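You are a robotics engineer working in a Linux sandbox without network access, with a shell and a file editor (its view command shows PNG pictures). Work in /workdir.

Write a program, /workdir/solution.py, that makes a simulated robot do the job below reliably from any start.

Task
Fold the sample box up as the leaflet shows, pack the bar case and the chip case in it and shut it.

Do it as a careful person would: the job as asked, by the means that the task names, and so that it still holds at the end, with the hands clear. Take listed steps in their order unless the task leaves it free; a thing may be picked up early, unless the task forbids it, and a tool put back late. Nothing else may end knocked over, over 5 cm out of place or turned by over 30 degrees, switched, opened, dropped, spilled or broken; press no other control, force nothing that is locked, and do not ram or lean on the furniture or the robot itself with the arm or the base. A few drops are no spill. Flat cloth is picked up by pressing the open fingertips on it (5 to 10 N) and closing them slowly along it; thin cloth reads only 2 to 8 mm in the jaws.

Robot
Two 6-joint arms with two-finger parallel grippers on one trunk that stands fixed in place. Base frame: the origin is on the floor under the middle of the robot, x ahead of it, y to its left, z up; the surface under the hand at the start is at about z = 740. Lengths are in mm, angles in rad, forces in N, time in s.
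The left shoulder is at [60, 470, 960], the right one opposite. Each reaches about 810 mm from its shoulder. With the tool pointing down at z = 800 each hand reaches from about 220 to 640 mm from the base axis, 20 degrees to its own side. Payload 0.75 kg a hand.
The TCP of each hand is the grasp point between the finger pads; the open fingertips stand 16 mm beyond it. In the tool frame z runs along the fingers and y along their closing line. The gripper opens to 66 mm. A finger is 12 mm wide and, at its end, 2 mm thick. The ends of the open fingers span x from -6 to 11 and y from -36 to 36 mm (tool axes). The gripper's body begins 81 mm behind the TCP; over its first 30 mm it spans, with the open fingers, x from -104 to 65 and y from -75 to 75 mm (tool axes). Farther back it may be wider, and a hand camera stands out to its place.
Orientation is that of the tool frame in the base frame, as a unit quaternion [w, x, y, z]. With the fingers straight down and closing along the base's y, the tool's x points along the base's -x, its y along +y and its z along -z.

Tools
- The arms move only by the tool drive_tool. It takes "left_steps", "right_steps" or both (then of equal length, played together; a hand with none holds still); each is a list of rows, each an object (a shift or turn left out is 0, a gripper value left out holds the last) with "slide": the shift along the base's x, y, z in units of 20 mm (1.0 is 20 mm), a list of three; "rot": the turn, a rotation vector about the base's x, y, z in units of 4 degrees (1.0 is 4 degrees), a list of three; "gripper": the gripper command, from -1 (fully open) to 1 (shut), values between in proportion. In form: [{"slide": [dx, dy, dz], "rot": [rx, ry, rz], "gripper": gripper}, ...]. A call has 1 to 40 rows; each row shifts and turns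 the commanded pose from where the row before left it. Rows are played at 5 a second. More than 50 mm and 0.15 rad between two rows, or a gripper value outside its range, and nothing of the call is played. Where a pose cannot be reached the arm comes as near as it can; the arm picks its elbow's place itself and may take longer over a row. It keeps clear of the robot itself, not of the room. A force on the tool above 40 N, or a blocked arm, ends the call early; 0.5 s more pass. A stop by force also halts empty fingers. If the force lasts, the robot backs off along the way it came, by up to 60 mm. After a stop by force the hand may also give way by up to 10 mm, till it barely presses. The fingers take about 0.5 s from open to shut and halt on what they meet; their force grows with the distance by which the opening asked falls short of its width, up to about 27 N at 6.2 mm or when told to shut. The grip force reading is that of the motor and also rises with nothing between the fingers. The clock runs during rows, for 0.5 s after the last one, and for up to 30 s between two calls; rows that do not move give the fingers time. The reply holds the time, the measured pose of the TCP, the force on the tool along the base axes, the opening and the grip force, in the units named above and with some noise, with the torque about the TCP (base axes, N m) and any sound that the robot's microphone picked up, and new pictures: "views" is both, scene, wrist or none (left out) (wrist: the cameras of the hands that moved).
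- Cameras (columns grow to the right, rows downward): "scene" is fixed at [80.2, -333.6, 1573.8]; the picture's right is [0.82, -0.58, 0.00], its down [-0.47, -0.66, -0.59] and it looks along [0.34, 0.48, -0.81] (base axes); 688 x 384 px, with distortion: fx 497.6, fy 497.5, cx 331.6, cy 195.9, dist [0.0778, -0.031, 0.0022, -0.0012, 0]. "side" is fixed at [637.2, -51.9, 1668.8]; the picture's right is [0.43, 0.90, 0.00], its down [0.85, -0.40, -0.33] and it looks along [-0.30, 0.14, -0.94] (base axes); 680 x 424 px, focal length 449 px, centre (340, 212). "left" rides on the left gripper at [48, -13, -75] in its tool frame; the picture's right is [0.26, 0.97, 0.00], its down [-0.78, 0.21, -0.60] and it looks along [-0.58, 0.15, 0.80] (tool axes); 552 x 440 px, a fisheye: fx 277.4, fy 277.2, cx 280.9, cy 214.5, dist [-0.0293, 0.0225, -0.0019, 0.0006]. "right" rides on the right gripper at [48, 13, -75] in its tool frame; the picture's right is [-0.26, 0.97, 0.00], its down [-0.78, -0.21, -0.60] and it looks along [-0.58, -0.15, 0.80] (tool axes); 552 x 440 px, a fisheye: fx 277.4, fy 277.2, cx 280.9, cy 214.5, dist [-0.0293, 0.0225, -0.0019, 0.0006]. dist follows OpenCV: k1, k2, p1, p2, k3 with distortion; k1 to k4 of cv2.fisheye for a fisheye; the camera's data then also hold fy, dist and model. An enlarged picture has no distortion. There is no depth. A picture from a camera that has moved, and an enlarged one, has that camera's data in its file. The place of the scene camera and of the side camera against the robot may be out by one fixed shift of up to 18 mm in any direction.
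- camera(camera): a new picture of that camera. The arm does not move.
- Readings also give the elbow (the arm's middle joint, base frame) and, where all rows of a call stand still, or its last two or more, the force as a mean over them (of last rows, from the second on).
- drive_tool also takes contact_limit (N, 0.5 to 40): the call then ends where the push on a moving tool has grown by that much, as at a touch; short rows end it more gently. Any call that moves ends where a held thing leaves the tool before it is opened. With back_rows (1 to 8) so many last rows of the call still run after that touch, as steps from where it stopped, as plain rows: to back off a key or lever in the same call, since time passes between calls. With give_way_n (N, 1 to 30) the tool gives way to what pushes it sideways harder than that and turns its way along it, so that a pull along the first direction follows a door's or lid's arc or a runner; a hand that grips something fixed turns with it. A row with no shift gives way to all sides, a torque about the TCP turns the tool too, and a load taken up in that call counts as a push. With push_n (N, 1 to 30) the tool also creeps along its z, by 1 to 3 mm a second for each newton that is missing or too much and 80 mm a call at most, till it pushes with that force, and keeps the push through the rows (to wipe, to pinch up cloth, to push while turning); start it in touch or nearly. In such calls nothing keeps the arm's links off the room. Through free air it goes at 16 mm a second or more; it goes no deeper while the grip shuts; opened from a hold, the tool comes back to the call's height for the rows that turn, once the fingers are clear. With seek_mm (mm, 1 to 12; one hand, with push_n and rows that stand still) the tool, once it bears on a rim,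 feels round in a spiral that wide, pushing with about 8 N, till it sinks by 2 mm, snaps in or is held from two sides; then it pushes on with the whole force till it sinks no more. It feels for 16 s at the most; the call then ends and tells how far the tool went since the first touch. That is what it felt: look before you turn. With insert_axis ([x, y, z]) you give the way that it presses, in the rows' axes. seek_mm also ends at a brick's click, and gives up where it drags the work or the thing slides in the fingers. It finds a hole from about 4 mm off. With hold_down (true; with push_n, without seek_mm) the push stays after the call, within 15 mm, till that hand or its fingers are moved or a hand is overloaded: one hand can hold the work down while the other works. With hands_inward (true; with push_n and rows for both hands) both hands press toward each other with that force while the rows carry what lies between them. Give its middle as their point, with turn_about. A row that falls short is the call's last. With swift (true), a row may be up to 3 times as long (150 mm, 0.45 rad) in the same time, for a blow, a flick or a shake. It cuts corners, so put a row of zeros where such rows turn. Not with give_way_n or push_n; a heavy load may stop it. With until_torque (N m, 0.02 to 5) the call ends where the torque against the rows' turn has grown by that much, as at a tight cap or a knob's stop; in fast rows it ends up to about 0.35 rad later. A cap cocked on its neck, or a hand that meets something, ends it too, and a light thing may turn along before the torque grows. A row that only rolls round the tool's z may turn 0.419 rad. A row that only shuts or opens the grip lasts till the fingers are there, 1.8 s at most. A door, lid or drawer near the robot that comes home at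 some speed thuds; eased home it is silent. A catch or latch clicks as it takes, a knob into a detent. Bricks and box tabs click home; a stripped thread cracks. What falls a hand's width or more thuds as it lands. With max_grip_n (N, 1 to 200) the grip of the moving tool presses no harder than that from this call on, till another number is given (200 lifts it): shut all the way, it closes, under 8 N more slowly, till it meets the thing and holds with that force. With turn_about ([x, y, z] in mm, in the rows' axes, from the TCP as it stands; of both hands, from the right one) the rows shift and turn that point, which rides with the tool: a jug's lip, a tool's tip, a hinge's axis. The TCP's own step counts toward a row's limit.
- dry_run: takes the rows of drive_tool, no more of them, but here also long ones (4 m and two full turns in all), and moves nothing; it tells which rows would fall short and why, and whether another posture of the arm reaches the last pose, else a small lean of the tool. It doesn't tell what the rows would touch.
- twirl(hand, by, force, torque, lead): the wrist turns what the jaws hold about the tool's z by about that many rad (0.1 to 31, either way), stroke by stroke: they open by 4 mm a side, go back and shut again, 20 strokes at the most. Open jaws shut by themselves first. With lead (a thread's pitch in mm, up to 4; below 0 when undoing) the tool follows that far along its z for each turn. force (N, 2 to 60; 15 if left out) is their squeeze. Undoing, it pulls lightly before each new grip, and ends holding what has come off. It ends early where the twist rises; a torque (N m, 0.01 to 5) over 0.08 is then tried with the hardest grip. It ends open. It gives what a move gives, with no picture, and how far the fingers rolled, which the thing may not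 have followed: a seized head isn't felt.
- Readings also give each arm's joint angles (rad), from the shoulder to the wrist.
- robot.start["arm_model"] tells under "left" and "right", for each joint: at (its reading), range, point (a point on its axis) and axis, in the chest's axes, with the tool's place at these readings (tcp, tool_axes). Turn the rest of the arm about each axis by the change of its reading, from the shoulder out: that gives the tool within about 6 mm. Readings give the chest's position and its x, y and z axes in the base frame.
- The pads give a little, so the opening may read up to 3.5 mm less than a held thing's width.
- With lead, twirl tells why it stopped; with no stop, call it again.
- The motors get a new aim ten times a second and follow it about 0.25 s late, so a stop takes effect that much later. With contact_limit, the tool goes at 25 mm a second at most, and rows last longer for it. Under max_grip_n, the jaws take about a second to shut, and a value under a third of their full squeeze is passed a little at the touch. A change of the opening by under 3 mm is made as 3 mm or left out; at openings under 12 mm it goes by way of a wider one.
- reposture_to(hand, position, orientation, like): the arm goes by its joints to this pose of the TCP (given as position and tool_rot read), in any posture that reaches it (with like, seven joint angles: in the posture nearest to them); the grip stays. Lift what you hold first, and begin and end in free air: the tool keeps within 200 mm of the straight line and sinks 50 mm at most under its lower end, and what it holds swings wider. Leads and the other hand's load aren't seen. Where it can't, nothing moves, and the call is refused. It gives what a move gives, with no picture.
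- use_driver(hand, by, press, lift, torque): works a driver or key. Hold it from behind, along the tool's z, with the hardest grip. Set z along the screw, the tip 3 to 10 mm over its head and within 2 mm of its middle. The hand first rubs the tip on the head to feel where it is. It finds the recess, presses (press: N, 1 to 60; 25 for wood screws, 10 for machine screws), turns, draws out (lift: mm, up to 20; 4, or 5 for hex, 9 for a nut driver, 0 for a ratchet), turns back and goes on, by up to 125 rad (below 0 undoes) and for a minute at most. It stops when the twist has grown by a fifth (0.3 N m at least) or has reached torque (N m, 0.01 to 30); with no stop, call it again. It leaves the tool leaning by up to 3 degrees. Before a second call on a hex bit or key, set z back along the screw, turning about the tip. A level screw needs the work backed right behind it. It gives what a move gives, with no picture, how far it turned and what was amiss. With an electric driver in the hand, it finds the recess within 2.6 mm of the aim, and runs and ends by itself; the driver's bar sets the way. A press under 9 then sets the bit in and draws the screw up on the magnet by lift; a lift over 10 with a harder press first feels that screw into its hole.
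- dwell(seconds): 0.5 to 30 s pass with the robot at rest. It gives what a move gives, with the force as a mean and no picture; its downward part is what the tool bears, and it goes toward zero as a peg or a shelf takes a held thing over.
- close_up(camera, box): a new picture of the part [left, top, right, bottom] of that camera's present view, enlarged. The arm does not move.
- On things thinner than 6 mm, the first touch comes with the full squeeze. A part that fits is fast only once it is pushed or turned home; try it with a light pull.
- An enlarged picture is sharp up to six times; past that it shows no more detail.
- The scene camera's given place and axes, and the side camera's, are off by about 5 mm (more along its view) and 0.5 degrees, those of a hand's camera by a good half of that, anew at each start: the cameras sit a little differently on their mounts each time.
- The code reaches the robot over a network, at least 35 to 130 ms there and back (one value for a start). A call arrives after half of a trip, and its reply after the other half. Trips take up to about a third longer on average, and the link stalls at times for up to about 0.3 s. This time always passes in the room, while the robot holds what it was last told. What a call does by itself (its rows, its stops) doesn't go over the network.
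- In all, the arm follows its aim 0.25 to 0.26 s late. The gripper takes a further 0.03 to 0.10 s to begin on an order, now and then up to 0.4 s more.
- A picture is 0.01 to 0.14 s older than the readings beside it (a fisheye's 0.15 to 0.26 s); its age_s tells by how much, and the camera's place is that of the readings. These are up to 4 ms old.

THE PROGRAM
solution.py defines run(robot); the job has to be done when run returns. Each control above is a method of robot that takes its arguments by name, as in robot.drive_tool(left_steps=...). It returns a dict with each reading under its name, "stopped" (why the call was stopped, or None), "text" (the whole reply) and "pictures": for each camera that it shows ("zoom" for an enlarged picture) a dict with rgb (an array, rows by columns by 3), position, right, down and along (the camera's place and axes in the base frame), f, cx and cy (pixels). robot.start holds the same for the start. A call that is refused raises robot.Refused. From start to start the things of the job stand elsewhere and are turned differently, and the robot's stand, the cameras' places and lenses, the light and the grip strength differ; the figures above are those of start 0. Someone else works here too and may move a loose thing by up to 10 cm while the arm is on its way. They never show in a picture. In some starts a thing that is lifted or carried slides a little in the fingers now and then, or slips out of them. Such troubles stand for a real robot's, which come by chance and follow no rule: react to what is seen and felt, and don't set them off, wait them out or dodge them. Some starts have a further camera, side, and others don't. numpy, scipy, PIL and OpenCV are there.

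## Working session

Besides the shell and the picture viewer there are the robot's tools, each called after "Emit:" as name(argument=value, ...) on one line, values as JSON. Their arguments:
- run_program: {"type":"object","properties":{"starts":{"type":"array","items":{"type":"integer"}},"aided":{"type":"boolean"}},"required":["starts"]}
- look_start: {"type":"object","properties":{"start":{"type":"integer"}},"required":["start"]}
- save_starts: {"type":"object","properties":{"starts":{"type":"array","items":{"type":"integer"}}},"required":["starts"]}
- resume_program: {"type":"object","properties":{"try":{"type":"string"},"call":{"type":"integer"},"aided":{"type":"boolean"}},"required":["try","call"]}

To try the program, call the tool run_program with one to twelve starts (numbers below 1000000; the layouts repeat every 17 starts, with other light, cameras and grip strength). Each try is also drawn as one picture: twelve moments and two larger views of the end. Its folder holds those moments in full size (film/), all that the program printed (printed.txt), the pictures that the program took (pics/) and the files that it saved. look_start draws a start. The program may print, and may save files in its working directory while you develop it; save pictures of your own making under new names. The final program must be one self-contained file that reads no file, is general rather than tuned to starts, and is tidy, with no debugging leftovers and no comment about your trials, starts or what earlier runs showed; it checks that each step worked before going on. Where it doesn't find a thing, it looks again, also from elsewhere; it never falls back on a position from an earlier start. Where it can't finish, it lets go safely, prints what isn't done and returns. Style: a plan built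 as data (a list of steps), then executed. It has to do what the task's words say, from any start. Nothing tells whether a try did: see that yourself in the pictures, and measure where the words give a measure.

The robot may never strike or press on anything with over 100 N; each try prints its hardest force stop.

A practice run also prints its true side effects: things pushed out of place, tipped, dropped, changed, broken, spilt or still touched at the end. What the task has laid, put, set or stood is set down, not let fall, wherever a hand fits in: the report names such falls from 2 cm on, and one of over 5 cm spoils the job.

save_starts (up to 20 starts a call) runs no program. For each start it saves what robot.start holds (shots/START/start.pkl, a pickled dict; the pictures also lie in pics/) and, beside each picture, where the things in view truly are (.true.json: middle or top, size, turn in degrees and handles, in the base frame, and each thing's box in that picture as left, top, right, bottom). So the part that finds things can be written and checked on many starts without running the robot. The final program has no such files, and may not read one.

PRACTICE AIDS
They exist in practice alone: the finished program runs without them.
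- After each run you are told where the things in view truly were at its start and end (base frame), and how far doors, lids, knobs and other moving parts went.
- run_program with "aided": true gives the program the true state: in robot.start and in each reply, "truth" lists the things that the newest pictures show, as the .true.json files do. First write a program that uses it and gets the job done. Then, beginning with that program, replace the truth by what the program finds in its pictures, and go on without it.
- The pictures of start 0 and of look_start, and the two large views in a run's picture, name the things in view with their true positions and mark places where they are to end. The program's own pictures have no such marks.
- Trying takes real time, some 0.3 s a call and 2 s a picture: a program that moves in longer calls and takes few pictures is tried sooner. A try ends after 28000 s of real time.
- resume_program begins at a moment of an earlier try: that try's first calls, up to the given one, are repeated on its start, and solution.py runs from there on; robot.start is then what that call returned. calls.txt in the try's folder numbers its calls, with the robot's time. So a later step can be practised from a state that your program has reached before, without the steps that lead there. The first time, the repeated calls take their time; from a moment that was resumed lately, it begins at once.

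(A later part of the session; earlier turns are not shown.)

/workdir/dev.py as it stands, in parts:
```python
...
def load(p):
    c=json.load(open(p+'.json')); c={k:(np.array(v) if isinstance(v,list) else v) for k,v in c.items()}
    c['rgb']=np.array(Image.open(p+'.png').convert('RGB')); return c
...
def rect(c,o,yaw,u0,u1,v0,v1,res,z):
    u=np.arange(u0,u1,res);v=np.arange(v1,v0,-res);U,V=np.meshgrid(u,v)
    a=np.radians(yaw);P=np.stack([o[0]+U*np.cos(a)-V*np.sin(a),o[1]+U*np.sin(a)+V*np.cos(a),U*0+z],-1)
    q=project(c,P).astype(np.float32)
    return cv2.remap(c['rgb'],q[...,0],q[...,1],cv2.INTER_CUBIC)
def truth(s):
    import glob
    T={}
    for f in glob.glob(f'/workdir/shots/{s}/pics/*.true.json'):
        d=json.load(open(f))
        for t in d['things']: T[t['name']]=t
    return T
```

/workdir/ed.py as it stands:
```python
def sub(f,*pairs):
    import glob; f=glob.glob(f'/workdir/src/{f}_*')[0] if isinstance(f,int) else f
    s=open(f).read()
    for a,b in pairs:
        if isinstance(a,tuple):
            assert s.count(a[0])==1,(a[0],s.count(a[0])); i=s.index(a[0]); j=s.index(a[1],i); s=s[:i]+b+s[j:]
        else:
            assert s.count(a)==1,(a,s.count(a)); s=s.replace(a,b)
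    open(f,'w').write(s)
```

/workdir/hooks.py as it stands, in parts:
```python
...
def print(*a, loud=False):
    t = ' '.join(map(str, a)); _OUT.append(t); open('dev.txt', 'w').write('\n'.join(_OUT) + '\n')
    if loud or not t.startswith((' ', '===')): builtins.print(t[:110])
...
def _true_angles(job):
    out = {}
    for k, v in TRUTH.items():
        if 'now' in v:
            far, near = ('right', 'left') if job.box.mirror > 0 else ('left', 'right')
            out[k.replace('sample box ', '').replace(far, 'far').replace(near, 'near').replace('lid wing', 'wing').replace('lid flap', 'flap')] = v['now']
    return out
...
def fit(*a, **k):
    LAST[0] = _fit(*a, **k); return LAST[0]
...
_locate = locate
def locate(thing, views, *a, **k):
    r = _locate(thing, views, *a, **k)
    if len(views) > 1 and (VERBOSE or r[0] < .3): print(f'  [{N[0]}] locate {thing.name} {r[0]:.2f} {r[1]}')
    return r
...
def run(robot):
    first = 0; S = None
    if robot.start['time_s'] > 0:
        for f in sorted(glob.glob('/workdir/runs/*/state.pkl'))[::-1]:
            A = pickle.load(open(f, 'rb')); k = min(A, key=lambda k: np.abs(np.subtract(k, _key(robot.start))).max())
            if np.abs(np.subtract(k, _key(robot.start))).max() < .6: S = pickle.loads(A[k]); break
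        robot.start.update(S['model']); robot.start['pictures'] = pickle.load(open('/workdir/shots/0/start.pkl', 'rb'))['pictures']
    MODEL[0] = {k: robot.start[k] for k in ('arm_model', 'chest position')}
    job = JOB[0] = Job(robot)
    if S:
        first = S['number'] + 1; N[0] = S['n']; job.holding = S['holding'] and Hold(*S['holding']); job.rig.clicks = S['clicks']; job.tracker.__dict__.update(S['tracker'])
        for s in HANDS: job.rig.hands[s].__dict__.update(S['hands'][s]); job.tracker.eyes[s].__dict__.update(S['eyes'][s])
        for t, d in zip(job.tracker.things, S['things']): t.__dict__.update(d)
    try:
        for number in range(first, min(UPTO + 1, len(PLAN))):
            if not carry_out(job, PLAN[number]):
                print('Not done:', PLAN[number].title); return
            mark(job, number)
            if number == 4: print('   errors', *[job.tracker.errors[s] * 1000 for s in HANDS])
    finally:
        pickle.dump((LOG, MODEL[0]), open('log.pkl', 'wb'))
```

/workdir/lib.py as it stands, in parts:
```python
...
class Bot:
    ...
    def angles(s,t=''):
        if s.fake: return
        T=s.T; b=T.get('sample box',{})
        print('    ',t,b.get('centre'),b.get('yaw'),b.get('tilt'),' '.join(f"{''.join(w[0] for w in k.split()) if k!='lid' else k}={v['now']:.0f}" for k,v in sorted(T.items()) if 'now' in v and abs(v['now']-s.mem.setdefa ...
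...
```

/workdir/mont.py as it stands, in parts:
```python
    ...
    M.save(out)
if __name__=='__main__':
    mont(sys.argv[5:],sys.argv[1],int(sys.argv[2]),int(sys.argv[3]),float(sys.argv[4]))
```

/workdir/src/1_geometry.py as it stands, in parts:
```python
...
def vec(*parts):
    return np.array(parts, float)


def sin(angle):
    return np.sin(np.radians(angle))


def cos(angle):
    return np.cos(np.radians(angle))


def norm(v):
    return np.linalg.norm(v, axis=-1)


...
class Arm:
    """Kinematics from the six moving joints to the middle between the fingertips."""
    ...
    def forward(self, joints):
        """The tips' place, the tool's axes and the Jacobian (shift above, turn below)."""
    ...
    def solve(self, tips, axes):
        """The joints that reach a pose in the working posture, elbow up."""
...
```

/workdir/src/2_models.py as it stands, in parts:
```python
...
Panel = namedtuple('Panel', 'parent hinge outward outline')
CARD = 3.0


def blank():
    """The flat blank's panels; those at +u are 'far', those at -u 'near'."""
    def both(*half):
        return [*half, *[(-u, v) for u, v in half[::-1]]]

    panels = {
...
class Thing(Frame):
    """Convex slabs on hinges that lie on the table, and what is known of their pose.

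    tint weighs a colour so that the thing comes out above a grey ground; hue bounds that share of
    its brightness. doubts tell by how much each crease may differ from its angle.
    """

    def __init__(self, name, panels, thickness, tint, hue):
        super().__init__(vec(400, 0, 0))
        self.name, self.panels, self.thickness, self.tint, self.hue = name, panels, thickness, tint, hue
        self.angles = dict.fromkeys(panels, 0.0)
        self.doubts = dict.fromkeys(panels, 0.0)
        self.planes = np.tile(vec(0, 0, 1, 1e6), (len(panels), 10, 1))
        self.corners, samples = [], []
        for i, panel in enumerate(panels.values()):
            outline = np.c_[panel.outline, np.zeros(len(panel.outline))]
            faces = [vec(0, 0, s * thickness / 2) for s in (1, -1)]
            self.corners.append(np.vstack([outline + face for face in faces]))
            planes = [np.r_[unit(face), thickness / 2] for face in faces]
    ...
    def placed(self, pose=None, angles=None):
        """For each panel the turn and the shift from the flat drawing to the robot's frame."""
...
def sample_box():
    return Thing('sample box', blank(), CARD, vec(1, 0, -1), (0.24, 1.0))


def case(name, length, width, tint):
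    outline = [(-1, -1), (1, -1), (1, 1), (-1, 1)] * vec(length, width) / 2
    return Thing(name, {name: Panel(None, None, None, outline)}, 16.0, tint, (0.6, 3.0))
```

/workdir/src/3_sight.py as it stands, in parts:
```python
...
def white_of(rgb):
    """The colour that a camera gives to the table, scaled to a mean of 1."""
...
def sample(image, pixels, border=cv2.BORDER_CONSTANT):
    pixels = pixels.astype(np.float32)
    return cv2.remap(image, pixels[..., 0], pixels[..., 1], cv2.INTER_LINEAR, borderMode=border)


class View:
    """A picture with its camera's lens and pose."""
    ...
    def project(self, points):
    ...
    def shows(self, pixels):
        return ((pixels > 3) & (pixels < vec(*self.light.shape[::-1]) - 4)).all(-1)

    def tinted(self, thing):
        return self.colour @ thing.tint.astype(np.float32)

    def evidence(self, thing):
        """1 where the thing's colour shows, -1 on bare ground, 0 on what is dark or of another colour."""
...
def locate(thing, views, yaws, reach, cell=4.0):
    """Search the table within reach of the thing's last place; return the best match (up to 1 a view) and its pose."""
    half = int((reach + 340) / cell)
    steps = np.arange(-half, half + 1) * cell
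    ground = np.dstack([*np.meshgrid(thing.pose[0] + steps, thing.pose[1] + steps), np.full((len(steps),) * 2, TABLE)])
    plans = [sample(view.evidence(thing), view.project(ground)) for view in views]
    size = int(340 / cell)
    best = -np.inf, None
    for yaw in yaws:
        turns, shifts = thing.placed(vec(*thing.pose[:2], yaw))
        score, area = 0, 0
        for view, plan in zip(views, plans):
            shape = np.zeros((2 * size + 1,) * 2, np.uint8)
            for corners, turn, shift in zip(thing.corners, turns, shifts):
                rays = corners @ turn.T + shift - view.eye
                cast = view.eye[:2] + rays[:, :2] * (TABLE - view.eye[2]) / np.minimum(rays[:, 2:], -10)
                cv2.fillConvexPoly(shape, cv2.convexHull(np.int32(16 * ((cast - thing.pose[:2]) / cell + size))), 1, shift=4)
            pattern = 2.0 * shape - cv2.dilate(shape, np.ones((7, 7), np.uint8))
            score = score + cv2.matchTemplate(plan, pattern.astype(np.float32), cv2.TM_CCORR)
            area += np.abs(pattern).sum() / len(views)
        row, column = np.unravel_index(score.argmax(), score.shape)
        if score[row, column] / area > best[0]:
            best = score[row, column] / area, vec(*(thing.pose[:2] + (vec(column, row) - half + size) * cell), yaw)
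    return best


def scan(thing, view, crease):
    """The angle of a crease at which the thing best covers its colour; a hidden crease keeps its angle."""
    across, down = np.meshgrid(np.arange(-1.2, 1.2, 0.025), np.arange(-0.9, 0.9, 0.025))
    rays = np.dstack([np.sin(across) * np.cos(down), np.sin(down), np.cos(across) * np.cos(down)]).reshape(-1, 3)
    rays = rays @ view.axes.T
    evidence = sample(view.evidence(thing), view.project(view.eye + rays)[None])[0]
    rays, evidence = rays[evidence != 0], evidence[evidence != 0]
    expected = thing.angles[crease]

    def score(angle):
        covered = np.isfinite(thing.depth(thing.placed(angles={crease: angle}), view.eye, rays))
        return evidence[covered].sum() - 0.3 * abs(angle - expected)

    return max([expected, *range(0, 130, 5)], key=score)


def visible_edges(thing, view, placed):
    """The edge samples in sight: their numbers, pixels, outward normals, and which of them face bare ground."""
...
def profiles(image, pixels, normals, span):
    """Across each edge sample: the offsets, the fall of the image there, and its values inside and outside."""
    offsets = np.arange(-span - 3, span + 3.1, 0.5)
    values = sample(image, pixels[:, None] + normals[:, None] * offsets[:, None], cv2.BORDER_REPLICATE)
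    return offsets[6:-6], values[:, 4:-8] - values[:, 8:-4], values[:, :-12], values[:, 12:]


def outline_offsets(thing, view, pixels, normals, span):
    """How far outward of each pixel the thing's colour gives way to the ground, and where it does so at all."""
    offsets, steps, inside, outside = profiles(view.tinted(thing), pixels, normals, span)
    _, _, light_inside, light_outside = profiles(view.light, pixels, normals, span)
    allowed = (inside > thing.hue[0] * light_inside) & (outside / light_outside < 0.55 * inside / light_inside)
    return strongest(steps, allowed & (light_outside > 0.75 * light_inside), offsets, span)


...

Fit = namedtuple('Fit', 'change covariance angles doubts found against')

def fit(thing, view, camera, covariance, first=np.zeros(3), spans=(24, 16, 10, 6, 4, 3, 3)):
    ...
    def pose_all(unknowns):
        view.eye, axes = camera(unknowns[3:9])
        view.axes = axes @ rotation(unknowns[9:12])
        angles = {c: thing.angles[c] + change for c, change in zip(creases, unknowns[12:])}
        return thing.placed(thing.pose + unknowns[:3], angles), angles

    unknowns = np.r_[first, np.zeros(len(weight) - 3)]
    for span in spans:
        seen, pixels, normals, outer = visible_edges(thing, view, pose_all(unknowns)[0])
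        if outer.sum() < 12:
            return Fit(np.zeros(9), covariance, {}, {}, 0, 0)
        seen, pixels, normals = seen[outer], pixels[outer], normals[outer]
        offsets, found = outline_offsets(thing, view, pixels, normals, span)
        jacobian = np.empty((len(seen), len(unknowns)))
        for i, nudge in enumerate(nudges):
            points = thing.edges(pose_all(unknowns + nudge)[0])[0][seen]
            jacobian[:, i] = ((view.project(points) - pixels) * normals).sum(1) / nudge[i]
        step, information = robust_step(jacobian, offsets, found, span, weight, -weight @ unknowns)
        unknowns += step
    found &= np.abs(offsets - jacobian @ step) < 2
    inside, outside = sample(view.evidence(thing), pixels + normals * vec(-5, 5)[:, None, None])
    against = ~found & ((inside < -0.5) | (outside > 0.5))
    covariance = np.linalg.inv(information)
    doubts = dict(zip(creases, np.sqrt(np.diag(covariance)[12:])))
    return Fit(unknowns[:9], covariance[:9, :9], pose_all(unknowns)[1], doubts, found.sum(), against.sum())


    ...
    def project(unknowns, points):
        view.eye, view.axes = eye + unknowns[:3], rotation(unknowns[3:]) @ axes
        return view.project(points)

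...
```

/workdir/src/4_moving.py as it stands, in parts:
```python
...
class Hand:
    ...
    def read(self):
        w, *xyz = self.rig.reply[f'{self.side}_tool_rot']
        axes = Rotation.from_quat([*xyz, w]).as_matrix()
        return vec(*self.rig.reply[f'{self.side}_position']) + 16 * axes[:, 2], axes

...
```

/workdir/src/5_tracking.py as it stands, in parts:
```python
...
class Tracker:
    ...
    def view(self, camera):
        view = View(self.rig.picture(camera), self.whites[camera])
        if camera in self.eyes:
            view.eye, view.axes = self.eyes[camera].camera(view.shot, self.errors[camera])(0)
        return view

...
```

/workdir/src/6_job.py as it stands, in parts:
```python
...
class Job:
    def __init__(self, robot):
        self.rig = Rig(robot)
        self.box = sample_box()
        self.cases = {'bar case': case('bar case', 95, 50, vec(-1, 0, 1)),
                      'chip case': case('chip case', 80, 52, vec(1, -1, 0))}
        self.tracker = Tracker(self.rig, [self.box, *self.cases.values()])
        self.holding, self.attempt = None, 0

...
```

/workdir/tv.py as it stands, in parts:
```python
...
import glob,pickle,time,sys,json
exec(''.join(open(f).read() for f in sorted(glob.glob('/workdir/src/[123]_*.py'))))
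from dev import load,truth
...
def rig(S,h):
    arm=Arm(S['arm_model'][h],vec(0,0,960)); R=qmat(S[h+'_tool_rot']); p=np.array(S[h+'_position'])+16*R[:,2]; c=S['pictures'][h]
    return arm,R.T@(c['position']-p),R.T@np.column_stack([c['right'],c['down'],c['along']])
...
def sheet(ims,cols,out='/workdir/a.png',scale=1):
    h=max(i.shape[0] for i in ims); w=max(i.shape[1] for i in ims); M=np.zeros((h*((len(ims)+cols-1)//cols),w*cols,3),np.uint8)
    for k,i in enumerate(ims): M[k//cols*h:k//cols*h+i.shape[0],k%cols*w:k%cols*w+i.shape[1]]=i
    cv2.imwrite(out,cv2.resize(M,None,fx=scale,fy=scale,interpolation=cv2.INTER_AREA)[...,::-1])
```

```bash
cd /workdir; cat > top.py <<'E'
from dev import *
import sys
ims=[]
for n in map(int,sys.argv[1:]):
    import glob
    f=f'shots/{n}/pics/'+sorted(x.split('/')[-1] for x in glob.glob(f'shots/{n}/pics/*scene.png'))[0][:-4]
    c=load(f); im=rect(c,(0,0),0,0,800,-450,500,2.5,740).copy()
    for x in range(100,800,100): cv2.line(im,(int(x/2.5),0),(int(x/2.5),6),(255,0,0),1); cv2.line(im,(int(x/2.5),374),(int(x/2.5),380),(255,0,0),1)
    for y in range(-400,500,100): cv2.line(im,(0,int((500-y)/2.5)),(6,int((500-y)/2.5)),(255,0,0),1)
    cv2.circle(im,(int(378/2.5),200),3,(0,255,0),-1); cv2.putText(im,str(n),(5,20),0,.6,(255,255,0),2); ims.append(im)
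while len(ims)%5: ims.append(ims[0]*0)
Image.fromarray(np.vstack([np.hstack(ims[i:i+5]) for i in range(0,len(ims),5)])).save('a.png')
E
python3 top.py 3 4 5 6 7 8 9 10 15 16
```

```text
(no output)
```

View /workdir/a.png

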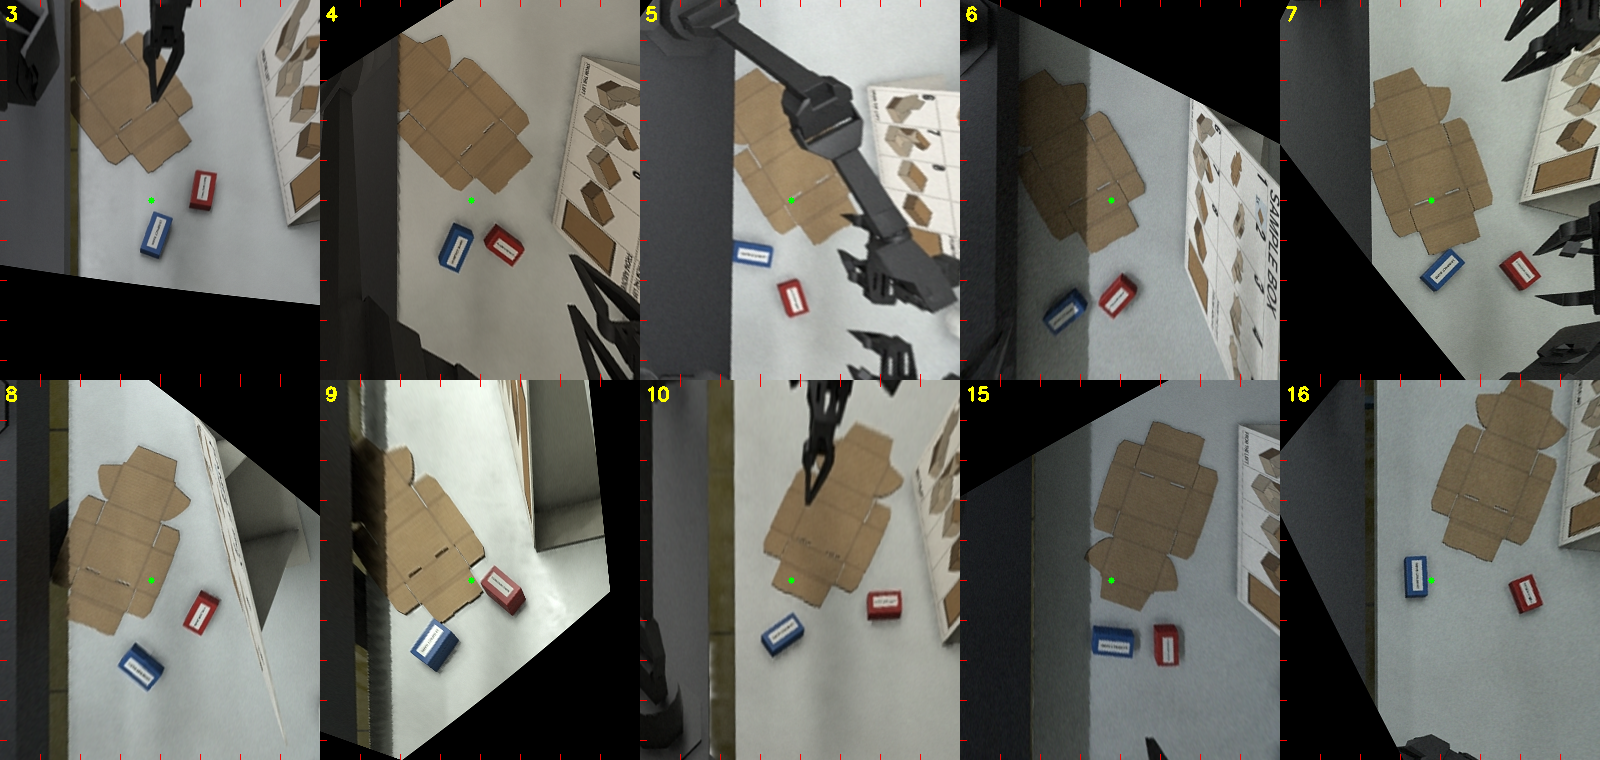

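```bash
cd /workdir
cat > rv.py <<'E'
# replay logged fits: python3 rv.py run n n ... ; draws to a.png
import glob,pickle,sys,json
exec(''.join(open(f).read() for f in sorted(glob.glob('/workdir/src/[123]_*.py'))))
from dev import load
from tv import sheet
np.set_printoptions(precision=1,suppress=True,linewidth=200)
def things(): return {'sample box':sample_box(),'bar case':case('bar case',95,50,vec(-1,0,1)),'chip case':case('chip case',80,52,vec(1,-1,0))}
_L={}
def logs(run):
    if run not in _L: _L[run]=pickle.load(open(f'/workdir/runs/{run}/log.pkl','rb'))
    return _L[run]
def setup(run,l):
    L,M=logs(run); side=l['side']; f=glob.glob(f"/workdir/runs/{run}/pics/*{l['n']:03d}_{side}.png"); shot=load(f[0][:-4])
    t=things()[l['name']]; t.pose=l['pose'].copy(); t.mirror=l['mirror']; t.angles=dict(l['angles']); t.doubts=dict(l['doubts'])
    arm=Arm(M['arm_model'][side],vec(*M['chest position'])); v=View(shot,l['white']); told,seat=l['told'],l['seat']
    axes=Rotation.from_matrix(v.axes@told[1].T).as_matrix(); q=arm.solve(v.eye-axes@told[0],axes)+l['errors']
    def cam(e):
        p,R,_=arm.forward(q+e); return p+R@seat[0],R@seat[1]
    k=list(things()).index(l['name']); ch=np.r_[np.arange(3)+12+3*k,np.arange(6)+6*(side=='right')]
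    prior=l['cov'][np.ix_(ch,ch)]+np.diag([0]*3+[.003**2]*6); v.eye,v.axes=cam(0)
    return t,v,cam,prior
def show(t,v,r,scale=1):
    pl=t.placed(t.pose+r.change[:3],r.angles); seen,px,n,outer=visible_edges(t,v,pl); off,found=outline_offsets(t,v,px,n,3); ev=v.evidence(t)
    i,o=sample(ev,px+n*vec(-5,5)[:,None,None]); im=v.shot['rgb'].copy(); e=np.dstack([np.uint8(ev*110+120)]*3)
    for m in (im,e):
        for p,ou,f,a,b in zip(px,outer,found,i,o):
            cv2.circle(m,tuple(np.int32(p*16)),20,(0,255,255) if not ou else (0,255,0) if f else (255,0,0) if a<-.5 else (255,0,255) if b>.5 else (0,0,255),-1,shift=4)
    return im,e
if __name__=='__main__':
    ims=[]
    for a in sys.argv[1:]:
        if 'start' in a: run=a; continue
        l=[l for l in logs(run)[0] if l['n']==int(a)][0]; t,v,cam,prior=setup(run,l); r=fit(t,v,cam,prior); print(run,a,r.found,r.against,r.change[:3],{k:round(x) for k,x in r.angles.items()})
        ims+=show(t,v,r)
    sheet(ims,4,scale=.8)
E
ls runs/055_start2/pics | head -8; python3 rv.py 055_start2 132 195 115 055_start9 68 15 055_start15 108
```

```text
000_left.json
000_left.png
000_right.json
000_right.png
000_scene.json
000_scene.png
000_side.json
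000_side.pngTraceback (most recent call last):
  File "/workdir/rv.py", line 33, in <module>
    l=[l for l in logs(run)[0] if l['n']==int(a)][0]; t,v,cam,prior=setup(run,l); r=fit(t,v,cam,prior); print(run,a,r.found,r.against,r.change[:3],{k:round(x) for k,x in r.angles.items()})
                                                                    ~~~~~^^^^^^^
  File "/workdir/rv.py", line 13, in setup
    L,M=logs(run); side=l['side']; f=glob.glob(f"/workdir/runs/{run}/pics/*{l['n']:03d}_{side}.png"); shot=load(f[0][:-4])
                                                                                                                ~^^^
IndexError: list index out of range
```

```bash
cd /workdir; ls runs/055_start2/pics | grep png | tr '\n' ' '; head -12 runs/055_start2/calls.txt | cut -c1-150
```

```text
000_left.png 000_right.png 000_scene.png 000_side.png 004_scene.png 005_right.png 006_left.png 007_side.png 009_left.png 012_left.png 014_left.png 018_right.png 020_right.png 023_right.png 028_right.png 034_right.png 047_right.png 051_right.png 053_right.png 063_right.png 065_right.png 069_right.png 078_right.png 083_left.png 084_right.png 087_left.png 097_left.png 098_right.png 101_left.png 104_left.png 106_left.png 109_left.png 111_left.png 115_right.png 117_right.png 120_right.png 122_right.png 125_right.png 128_left.png 129_right.png 132_right.png 138_left.png 150_left.png 159_left.png 169_left.png 170_right.png 171_left.png 172_right.png 175_right.png 186_left.png 189_left.png 205_left.png 206_right.png 207_left.png 208_right.png 210_right.png 217_left.png 228_left.png 238_left.png 239_right.png 240_left.png 241_right.png 244_right.png 254_left.png 257_left.png 269_left.png 273_left.png 285_left.png 292_left.png 293_right.png 296_left.png 302_right.png 314_right.png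 317_right.png 329_right.png 334_left.png 340_right.png 348_right.png 354_right.png 359_side.png 362_side.png 364_side.png 366_side.png 368_side.png 370_side.png 372_side.png 374_side.png 377_side.png 378_right.png 386_left.png 387_right.png 390_right.png 400_left.png 401_right.png 403_right.png 411_left.png 421_left.png 433_left.png 434_left.png 452_left.png 453_left.png 471_left.png 472_left.png 477_right.png 482_left.png 494_left.png 495_left.png 501_left.png 502_right.png 504_right.png 509_right.png 524_left.png 525_right.png 527_right.png 532_right.png 547_left.png 548_right.png 550_right.png 554_left.png 565_side.png 567_side.png 569_side.png 571_side.png 576_side.png 585_left.png 586_left.png 1 3.3 s drive_tool
2 6.5 s drive_tool
3 6.6 s camera
4 6.7 s camera
5 6.8 s camera
6 6.9 s camera
7 9.6 s drive_tool
8 9.7 s camera
9 12.7 s drive_tool
10 12.8 s camera
11 15.6 s drive_tool
12 15.7 s camera
```

```bash
cd /workdir; python3 - <<'E'
from ed import sub
sub('rv.py',("""f=glob.glob(f"/workdir/runs/{run}/pics/*{l['n']:03d}_{side}.png"); shot=load(f[0][:-4])""","shot=load(picfile(run,l['n']))"),
("def setup(","""def picfile(run,n):
    fs=[f[:-4] for f in sorted(glob.glob(f'/workdir/runs/{run}/pics/*.png')) if '/000_' not in f]; cs=[int(x.split()[0]) for x in open(f'/workdir/runs/{run}/calls.txt') if x.split()[-1]=='camera']
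    return fs[cs.index(n)-len(cs)]
def setup("""))
E
python3 rv.py 055_start2 132 195 115 055_start9 68 15 055_start15 108
```

```text
055_start2 132 82 43 [-3.   0.3  1.3] {'far side': 89, 'far back ear': 0, 'far front ear': -9}
055_start2 195 106 56 [ 0.  -0.2 -0.1] {'far side': 87, 'far back ear': -14, 'far front ear': -11, 'near side': 14}
055_start2 115 122 25 [-0.9 -0.1 -0.2] {}
055_start9 68 95 36 [ 1.2 -0.3 -0. ] {}
055_start9 15 138 38 [-0.3 -0.8  0.1] {}
055_start15 108 151 41 [ 0.4  0.5 -0. ] {}
```

View /workdir/a.png

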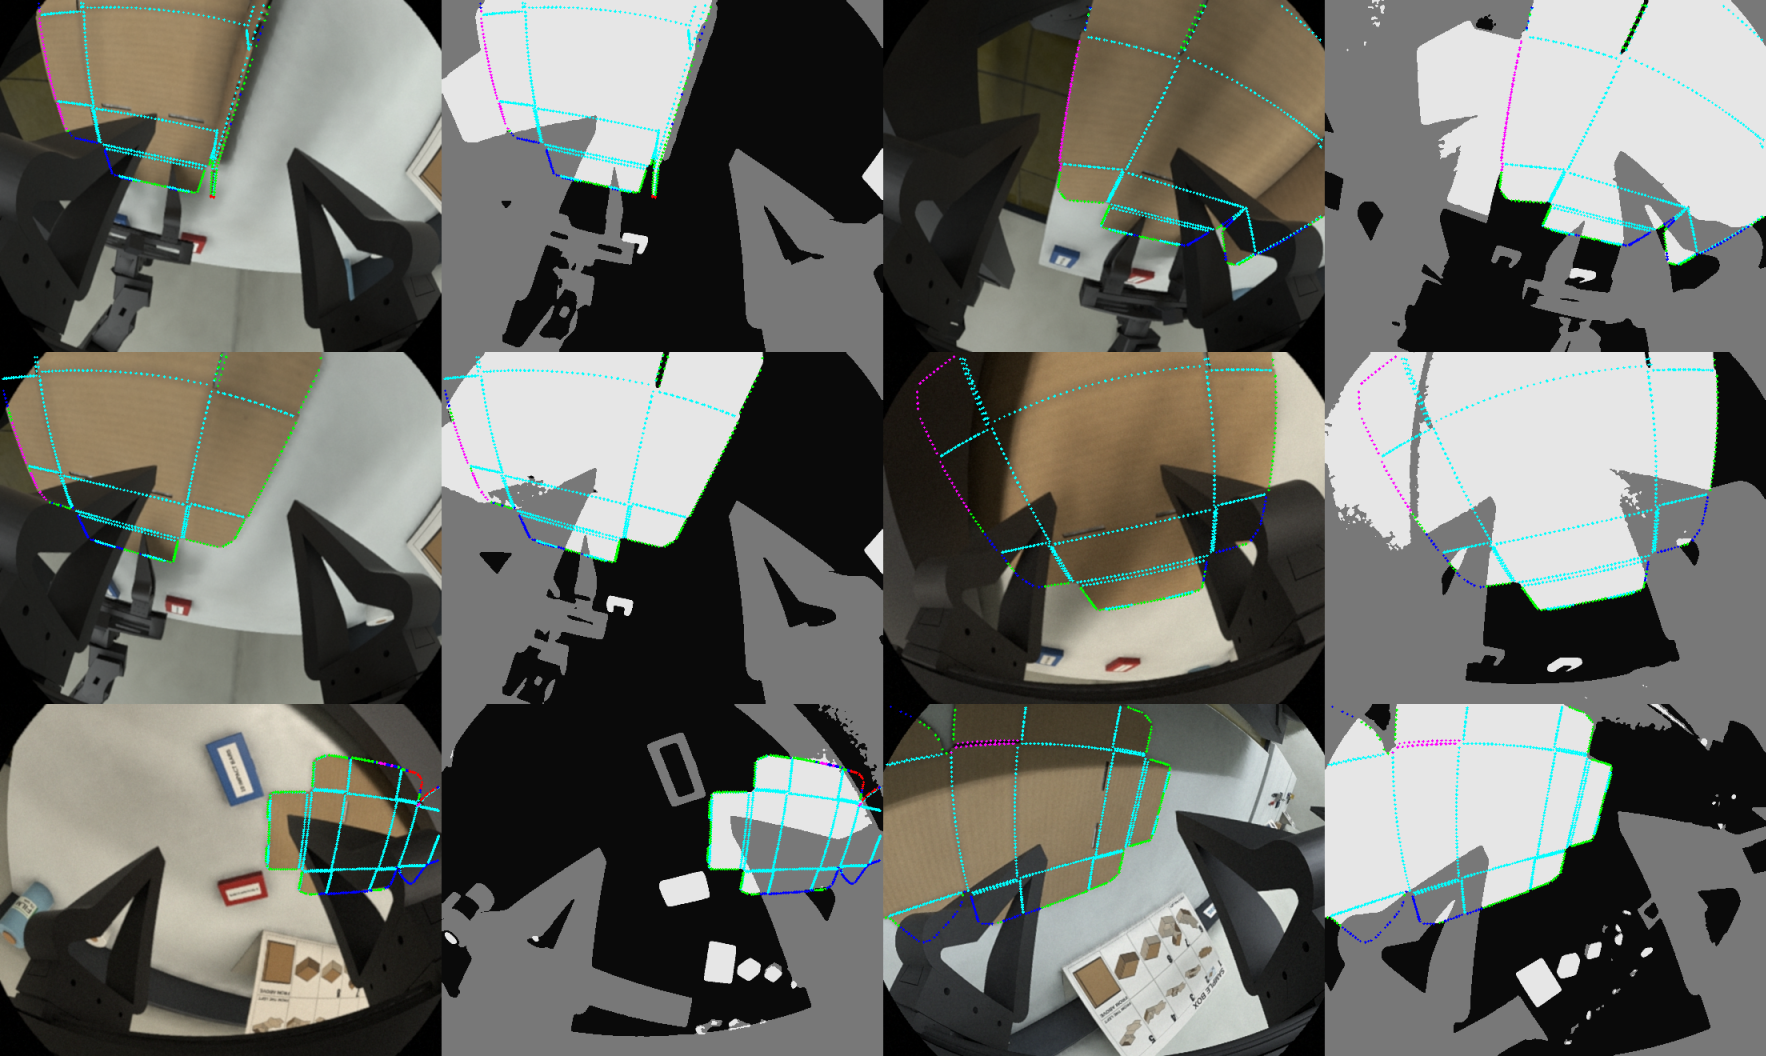

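```bash
cd /workdir; cat > t.py <<'E'
from tv import *
for n in range(17):
    S=pickle.load(open(f'shots/{n}/start.pkl','rb')); T=truth(n); b=sample_box(); b.pose=vec(*T['sample box']['centre'][:2],T['sample box']['yaw']); out=[]
    for cam,shot in S['pictures'].items():
        v=View(shot,white_of(shot['rgb'])); sm=cv2.GaussianBlur(v.colour,(0,0),1.0); light=sm.mean(-1)+4; share=(sm[...,0]-sm[...,2])/light; lit=np.percentile(light,92)
        own=(share>.24)&(share<1)&(light>.1*lit); m=np.zeros(light.shape,np.uint8)
        Tn,Sh=b.placed()
        for c,t,s in zip(b.corners,Tn,Sh): cv2.fillConvexPoly(m,cv2.convexHull(np.int32(v.project(c@t.T+s))),1)
        ins=cv2.erode(m,np.ones((15,15)))>0; X=np.stack(np.meshgrid(np.arange(-300,110,4.),np.arange(-600,600,4.)),-1); px=v.project(np.dstack([X,X[...,0]*0+740])).reshape(-1,2); px=np.int32(px[v.shows(px)]); fl=np.zeros(light.shape,bool); fl[px[:,1],px[:,0]]=1; fl&=m==0
        r=(sm[...,0]-sm[...,1])/np.maximum(sm[...,0]-sm[...,2],1)
        f=lambda k:'-' if k.sum()<150 else '%.2f/%.2f/%.2f'%tuple(np.percentile(r[k],(3,50,97)))
        out.append(f'{cam[:2]} {f(own&ins)} fl {f(own&fl)}')
    print(n,' | '.join(out))
E
python3 t.py
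```

```text
0 sc 0.45/0.47/0.48 fl - | ri 0.45/0.47/0.50 fl - | le 0.45/0.47/0.49 fl - | si 0.46/0.47/0.48 fl -
1 sc 0.43/0.47/0.48 fl - | ri 0.45/0.47/0.49 fl - | le 0.44/0.46/0.49 fl - | si 0.45/0.47/0.49 fl -
2 sc 0.45/0.46/0.48 fl 0.16/0.18/0.20 | ri 0.43/0.45/0.48 fl - | le 0.45/0.46/0.48 fl - | si 0.44/0.47/0.50 fl -
3 sc 0.43/0.48/0.49 fl - | ri 0.47/0.48/0.49 fl - | le 0.45/0.48/0.50 fl - | si 0.44/0.47/0.50 fl -
4 sc 0.45/0.47/0.48 fl - | ri 0.46/0.48/0.49 fl - | le 0.45/0.47/0.49 fl - | si 0.44/0.46/0.48 fl -
5 sc 0.45/0.47/0.50 fl 0.16/0.19/0.23 | ri 0.43/0.45/0.47 fl - | le 0.43/0.46/0.49 fl - | si 0.44/0.46/0.49 fl -
6 sc 0.36/0.43/0.49 fl - | ri 0.40/0.42/0.49 fl - | le 0.35/0.42/0.49 fl - | si 0.39/0.42/0.48 fl -
7 sc 0.44/0.47/0.49 fl - | ri 0.45/0.47/0.49 fl - | le 0.46/0.47/0.48 fl - | si 0.45/0.47/0.48 fl -
8 sc 0.46/0.47/0.49 fl - | ri 0.46/0.47/0.49 fl - | le 0.45/0.46/0.48 fl - | si 0.46/0.47/0.49 fl 0.14/0.17/0.20
9 sc 0.41/0.44/0.47 fl 0.13/0.18/0.38 | ri 0.43/0.45/0.48 fl - | le 0.42/0.44/0.47 fl - | si 0.41/0.46/0.48 fl -
10 sc 0.46/0.47/0.49 fl - | ri 0.46/0.47/0.49 fl - | le 0.44/0.46/0.49 fl - | si 0.45/0.47/0.49 fl -
11 sc 0.46/0.47/0.49 fl - | ri 0.47/0.48/0.50 fl - | le 0.46/0.47/0.49 fl - | si 0.46/0.47/0.49 fl -
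12 sc 0.43/0.45/0.48 fl 0.14/0.19/0.24 | ri 0.43/0.45/0.47 fl - | le 0.42/0.44/0.46 fl - | si 0.43/0.45/0.49 fl -
13 sc 0.44/0.46/0.48 fl 0.16/0.19/0.22 | ri 0.44/0.45/0.48 fl - | le 0.44/0.45/0.47 fl - | si 0.45/0.47/0.48 fl -
14 sc 0.45/0.46/0.48 fl - | ri 0.45/0.46/0.49 fl - | le 0.43/0.44/0.46 fl - | si 0.45/0.46/0.48 fl -
15 sc 0.44/0.47/0.50 fl - | ri 0.45/0.47/0.50 fl - | le 0.46/0.48/0.50 fl - | si 0.45/0.47/0.48 fl -
16 sc 0.43/0.46/0.49 fl - | ri - fl - | le 0.46/0.47/0.48 fl - | si 0.45/0.47/0.48 fl -
```

```bash
cd /workdir; python3 - <<'E'
from ed import sub
sub(2,("""    tint weighs a colour so that the thing comes out above a grey ground; hue bounds that share of
    its brightness. doubts tell by how much each crease may differ from its angle.
    \"\"\"

    def __init__(self, name, panels, thickness, tint, hue):
        super().__init__(vec(400, 0, 0))
        self.name, self.panels, self.thickness, self.tint, self.hue = name, panels, thickness, tint, hue
""","""    doubts tell by how much each crease may differ from its angle.
    \"\"\"

    def __init__(self, name, panels, thickness, paint):
        super().__init__(vec(400, 0, 0))
        self.name, self.panels, self.thickness, self.paint = name, panels, thickness, paint
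"""),
("CARD = 3.0\n","""CARD = 3.0

# tint weighs a colour so that the paint comes out above grey, by at least a share of its brightness
Paint = namedtuple('Paint', 'tint share hue spread')
BROWN = Paint(np.float32([1, 0, -1]), 0.24, 31, 12)
BLUE = Paint(np.float32([-1, 0, 1]), 0.6, 215, 30)
RED = Paint(np.float32([1, -1, 0]), 0.6, 0, 18)
"""),
("CARD, vec(1, 0, -1), (0.24, 1.0))","CARD, BROWN)"),
("def case(name, length, width, tint):","def case(name, length, width, paint):"),("16.0, tint, (0.6, 3.0))","16.0, paint)"))
sub(3,(("    def tinted(self","def locate("),'''    def evidence(self, paint):
        """1 on and inside what has the paint, -1 on bare ground, 0 on what is dark or of another colour."""
        smooth = cv2.GaussianBlur(self.colour, (0, 0), 1.0)
        light, hue = smooth.mean(-1) + 4, cv2.cvtColor(smooth, cv2.COLOR_RGB2HSV)[..., 0]
        lit = np.percentile(light, 92)
        own = (smooth @ paint.tint > paint.share * light) & (cos(hue - paint.hue) > cos(paint.spread)) & (light > 0.1 * lit)
        ground = (np.ptp(smooth, axis=-1) < 0.2 * light) & (light > 0.42 * lit)
        own = own.astype(np.uint8)
        cv2.drawContours(own, cv2.findContours(own, cv2.RETR_EXTERNAL, cv2.CHAIN_APPROX_SIMPLE)[0], -1, 1, cv2.FILLED)
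        return np.where(own, 1, -1 * ground).astype(np.float32)


'''),
("[sample(view.evidence(thing), view.project(ground))","[sample(view.evidence(thing.paint), view.project(ground))"),
("evidence = sample(view.evidence(thing), view","evidence = sample(view.evidence(thing.paint), view"),
("profiles(view.tinted(thing), pixels","profiles(view.colour @ thing.paint.tint, pixels"),
("thing.hue[0] * light_inside","thing.paint.share * light_inside"),
("""    inside, outside = sample(view.evidence(thing), pixels + normals * vec(-5, 5)[:, None, None])
    against = ~found & ((inside < -0.5) | (outside > 0.5))
""","""    across = pixels + normals * np.arange(-5, 6)[:, None, None]
    evidence, light = sample(view.evidence(thing.paint), across), sample(view.light, across)
    against = ~found & (np.abs(evidence.mean(0)) > 0.9) & (light.min(0) > 0.7 * light.max(0))
"""),
("'change covariance angles doubts found against'","'change covariance angles found against'"),("covariance, {}, {}, 0, 0)","covariance, {}, 0, 0)"),
("""    covariance = np.linalg.inv(information)
    doubts = dict(zip(creases, np.sqrt(np.diag(covariance)[12:])))
    return Fit(unknowns[:9], covariance[:9, :9], pose_all(unknowns)[1], doubts, found.sum(), against.sum())""",
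"""    return Fit(unknowns[:9], np.linalg.inv(information)[:9, :9], pose_all(unknowns)[1], found.sum(), against.sum())"""))
sub(6,("95, 50, vec(-1, 0, 1)),\n                      'chip case': case('chip case', 80, 52, vec(1, -1, 0))}","95, 50, BLUE), 'chip case': case('chip case', 80, 52, RED)}"))
sub('rv.py',("vec(-1,0,1)","BLUE"),("vec(1,-1,0)","RED"),("v.evidence(t)","v.evidence(t.paint)"))
E
cat > ev.py <<'E'
# replay all logged fits, also with the thing displaced
from rv import *
import time
rng=np.random.default_rng(0); R=[]
for run in sys.argv[2:]:
    for l in logs(run)[0][::int(sys.argv[1])]:
        tr=l['truth'].get(l['name'])
        if l['wide'] or not tr or norm(l['pose'][:2]-tr['centre'][:2])>14 or abs((l['pose'][2]-tr['yaw']+90)%180-90)>6: continue
        t,v,cam,prior=setup(run,l); r=fit(t,v,cam,prior); a=rng.uniform(0,6.3); d=rng.uniform(20,90)*vec(np.cos(a),np.sin(a),0); t.pose=t.pose+d; q=fit(t,v,cam,prior)
        R.append((run,l['n'],l['name'][:3],r.found,r.against,q.found,q.against,round(norm(d)),round(norm((d+q.change[:3]-r.change[:3])[:2]))))
pickle.dump(R,open(f'/tmp/ev_{sys.argv[2]}.pkl','wb'))
print('good, worst:',*[(x[0][-3:],*map(int,x[1:2]+x[3:5])) for x in sorted(R,key=lambda x:-x[4]/(x[3]+20))[:8]])
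print('good, fewest:',*[(x[0][-3:],x[2],*map(int,x[1:2]+x[3:5])) for x in sorted(R,key=lambda x:x[3])[:5]])
print('moved, best:',*[(x[0][-3:],x[2],*map(int,x[1:2]+x[5:])) for x in sorted([x for x in R if x[8]>6],key=lambda x:x[6]/(x[5]+20))[:12]], len(R))
E
export OMP_NUM_THREADS=1 OPENBLAS_NUM_THREADS=1; time (python3 ev.py 1 055_start2 055_start9 & python3 ev.py 1 054_start13 055_start15 055_start6; wait)
```

```text
good, worst: ('rt9', 68, 95, 34) ('rt9', 79, 95, 31) ('rt2', 132, 82, 6) ('rt2', 115, 122, 3) ('rt2', 57, 51, 1) ('rt2', 253, 210, 3) ('rt2', 156, 83, 1) ('rt2', 206, 216, 2)
good, fewest: ('rt2', 'bar', 481, 37, 0) ('rt2', 'chi', 57, 51, 1) ('rt2', 'sam', 305, 51, 0) ('rt2', 'chi', 459, 60, 0) ('rt2', 'sam', 375, 64, 0)
moved, best: ('rt2', 'sam', 12, 201, 0, 21, 16) ('rt2', 'sam', 532, 117, 0, 32, 8) ('rt9', 'sam', 17, 162, 0, 26, 33) ('rt9', 'sam', 65, 147, 0, 34, 9) ('rt9', 'sam', 100, 159, 0, 29, 9) ('rt9', 'sam', 102, 129, 0, 25, 7) ('rt2', 'sam', 132, 81, 1, 31, 18) ('rt2', 'sam', 451, 65, 1, 42, 32) ('rt2', 'sam', 115, 119, 2, 37, 8) ('rt2', 'sam', 159, 73, 13, 27, 13) ('rt9', 'sam', 68, 98, 34, 25, 7) ('rt2', 'sam', 311, 58, 27, 37, 26) 112
good, worst: ('t13', 489, 96, 45) ('t13', 493, 74, 16) ('t13', 65, 52, 2) ('t13', 183, 161, 5) ('rt6', 104, 129, 4) ('rt6', 154, 133, 4) ('t13', 504, 214, 6) ('t15', 110, 215, 5)
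good, fewest: ('t13', 'sam', 257, 50, 0) ('t13', 'chi', 65, 52, 2) ('t13', 'bar', 442, 54, 0) ('t13', 'sam', 316, 65, 0) ('t13', 'sam', 306, 67, 0)
moved, best: ('t13', 'sam', 12, 190, 0, 21, 18) ('t13', 'sam', 328, 109, 0, 25, 8) ('t13', 'sam', 364, 180, 0, 40, 8) ('t13', 'sam', 412, 90, 0, 30, 22) ('t13', 'sam', 456, 122, 0, 29, 8) ('t15', 'sam', 56, 207, 0, 26, 13) ('rt6', 'sam', 102, 157, 0, 50, 15) ('rt6', 'sam', 150, 156, 0, 45, 12) ('t15', 'sam', 184, 223, 1, 36, 7) ('rt6', 'sam', 10, 143, 1, 20, 20) ('t13', 'sam', 493, 120, 4, 42, 24) ('t13', 'sam', 139, 60, 3, 31, 20) 166
real	0m55.067s
user	1m27.693s
sys	0m3.914s
```

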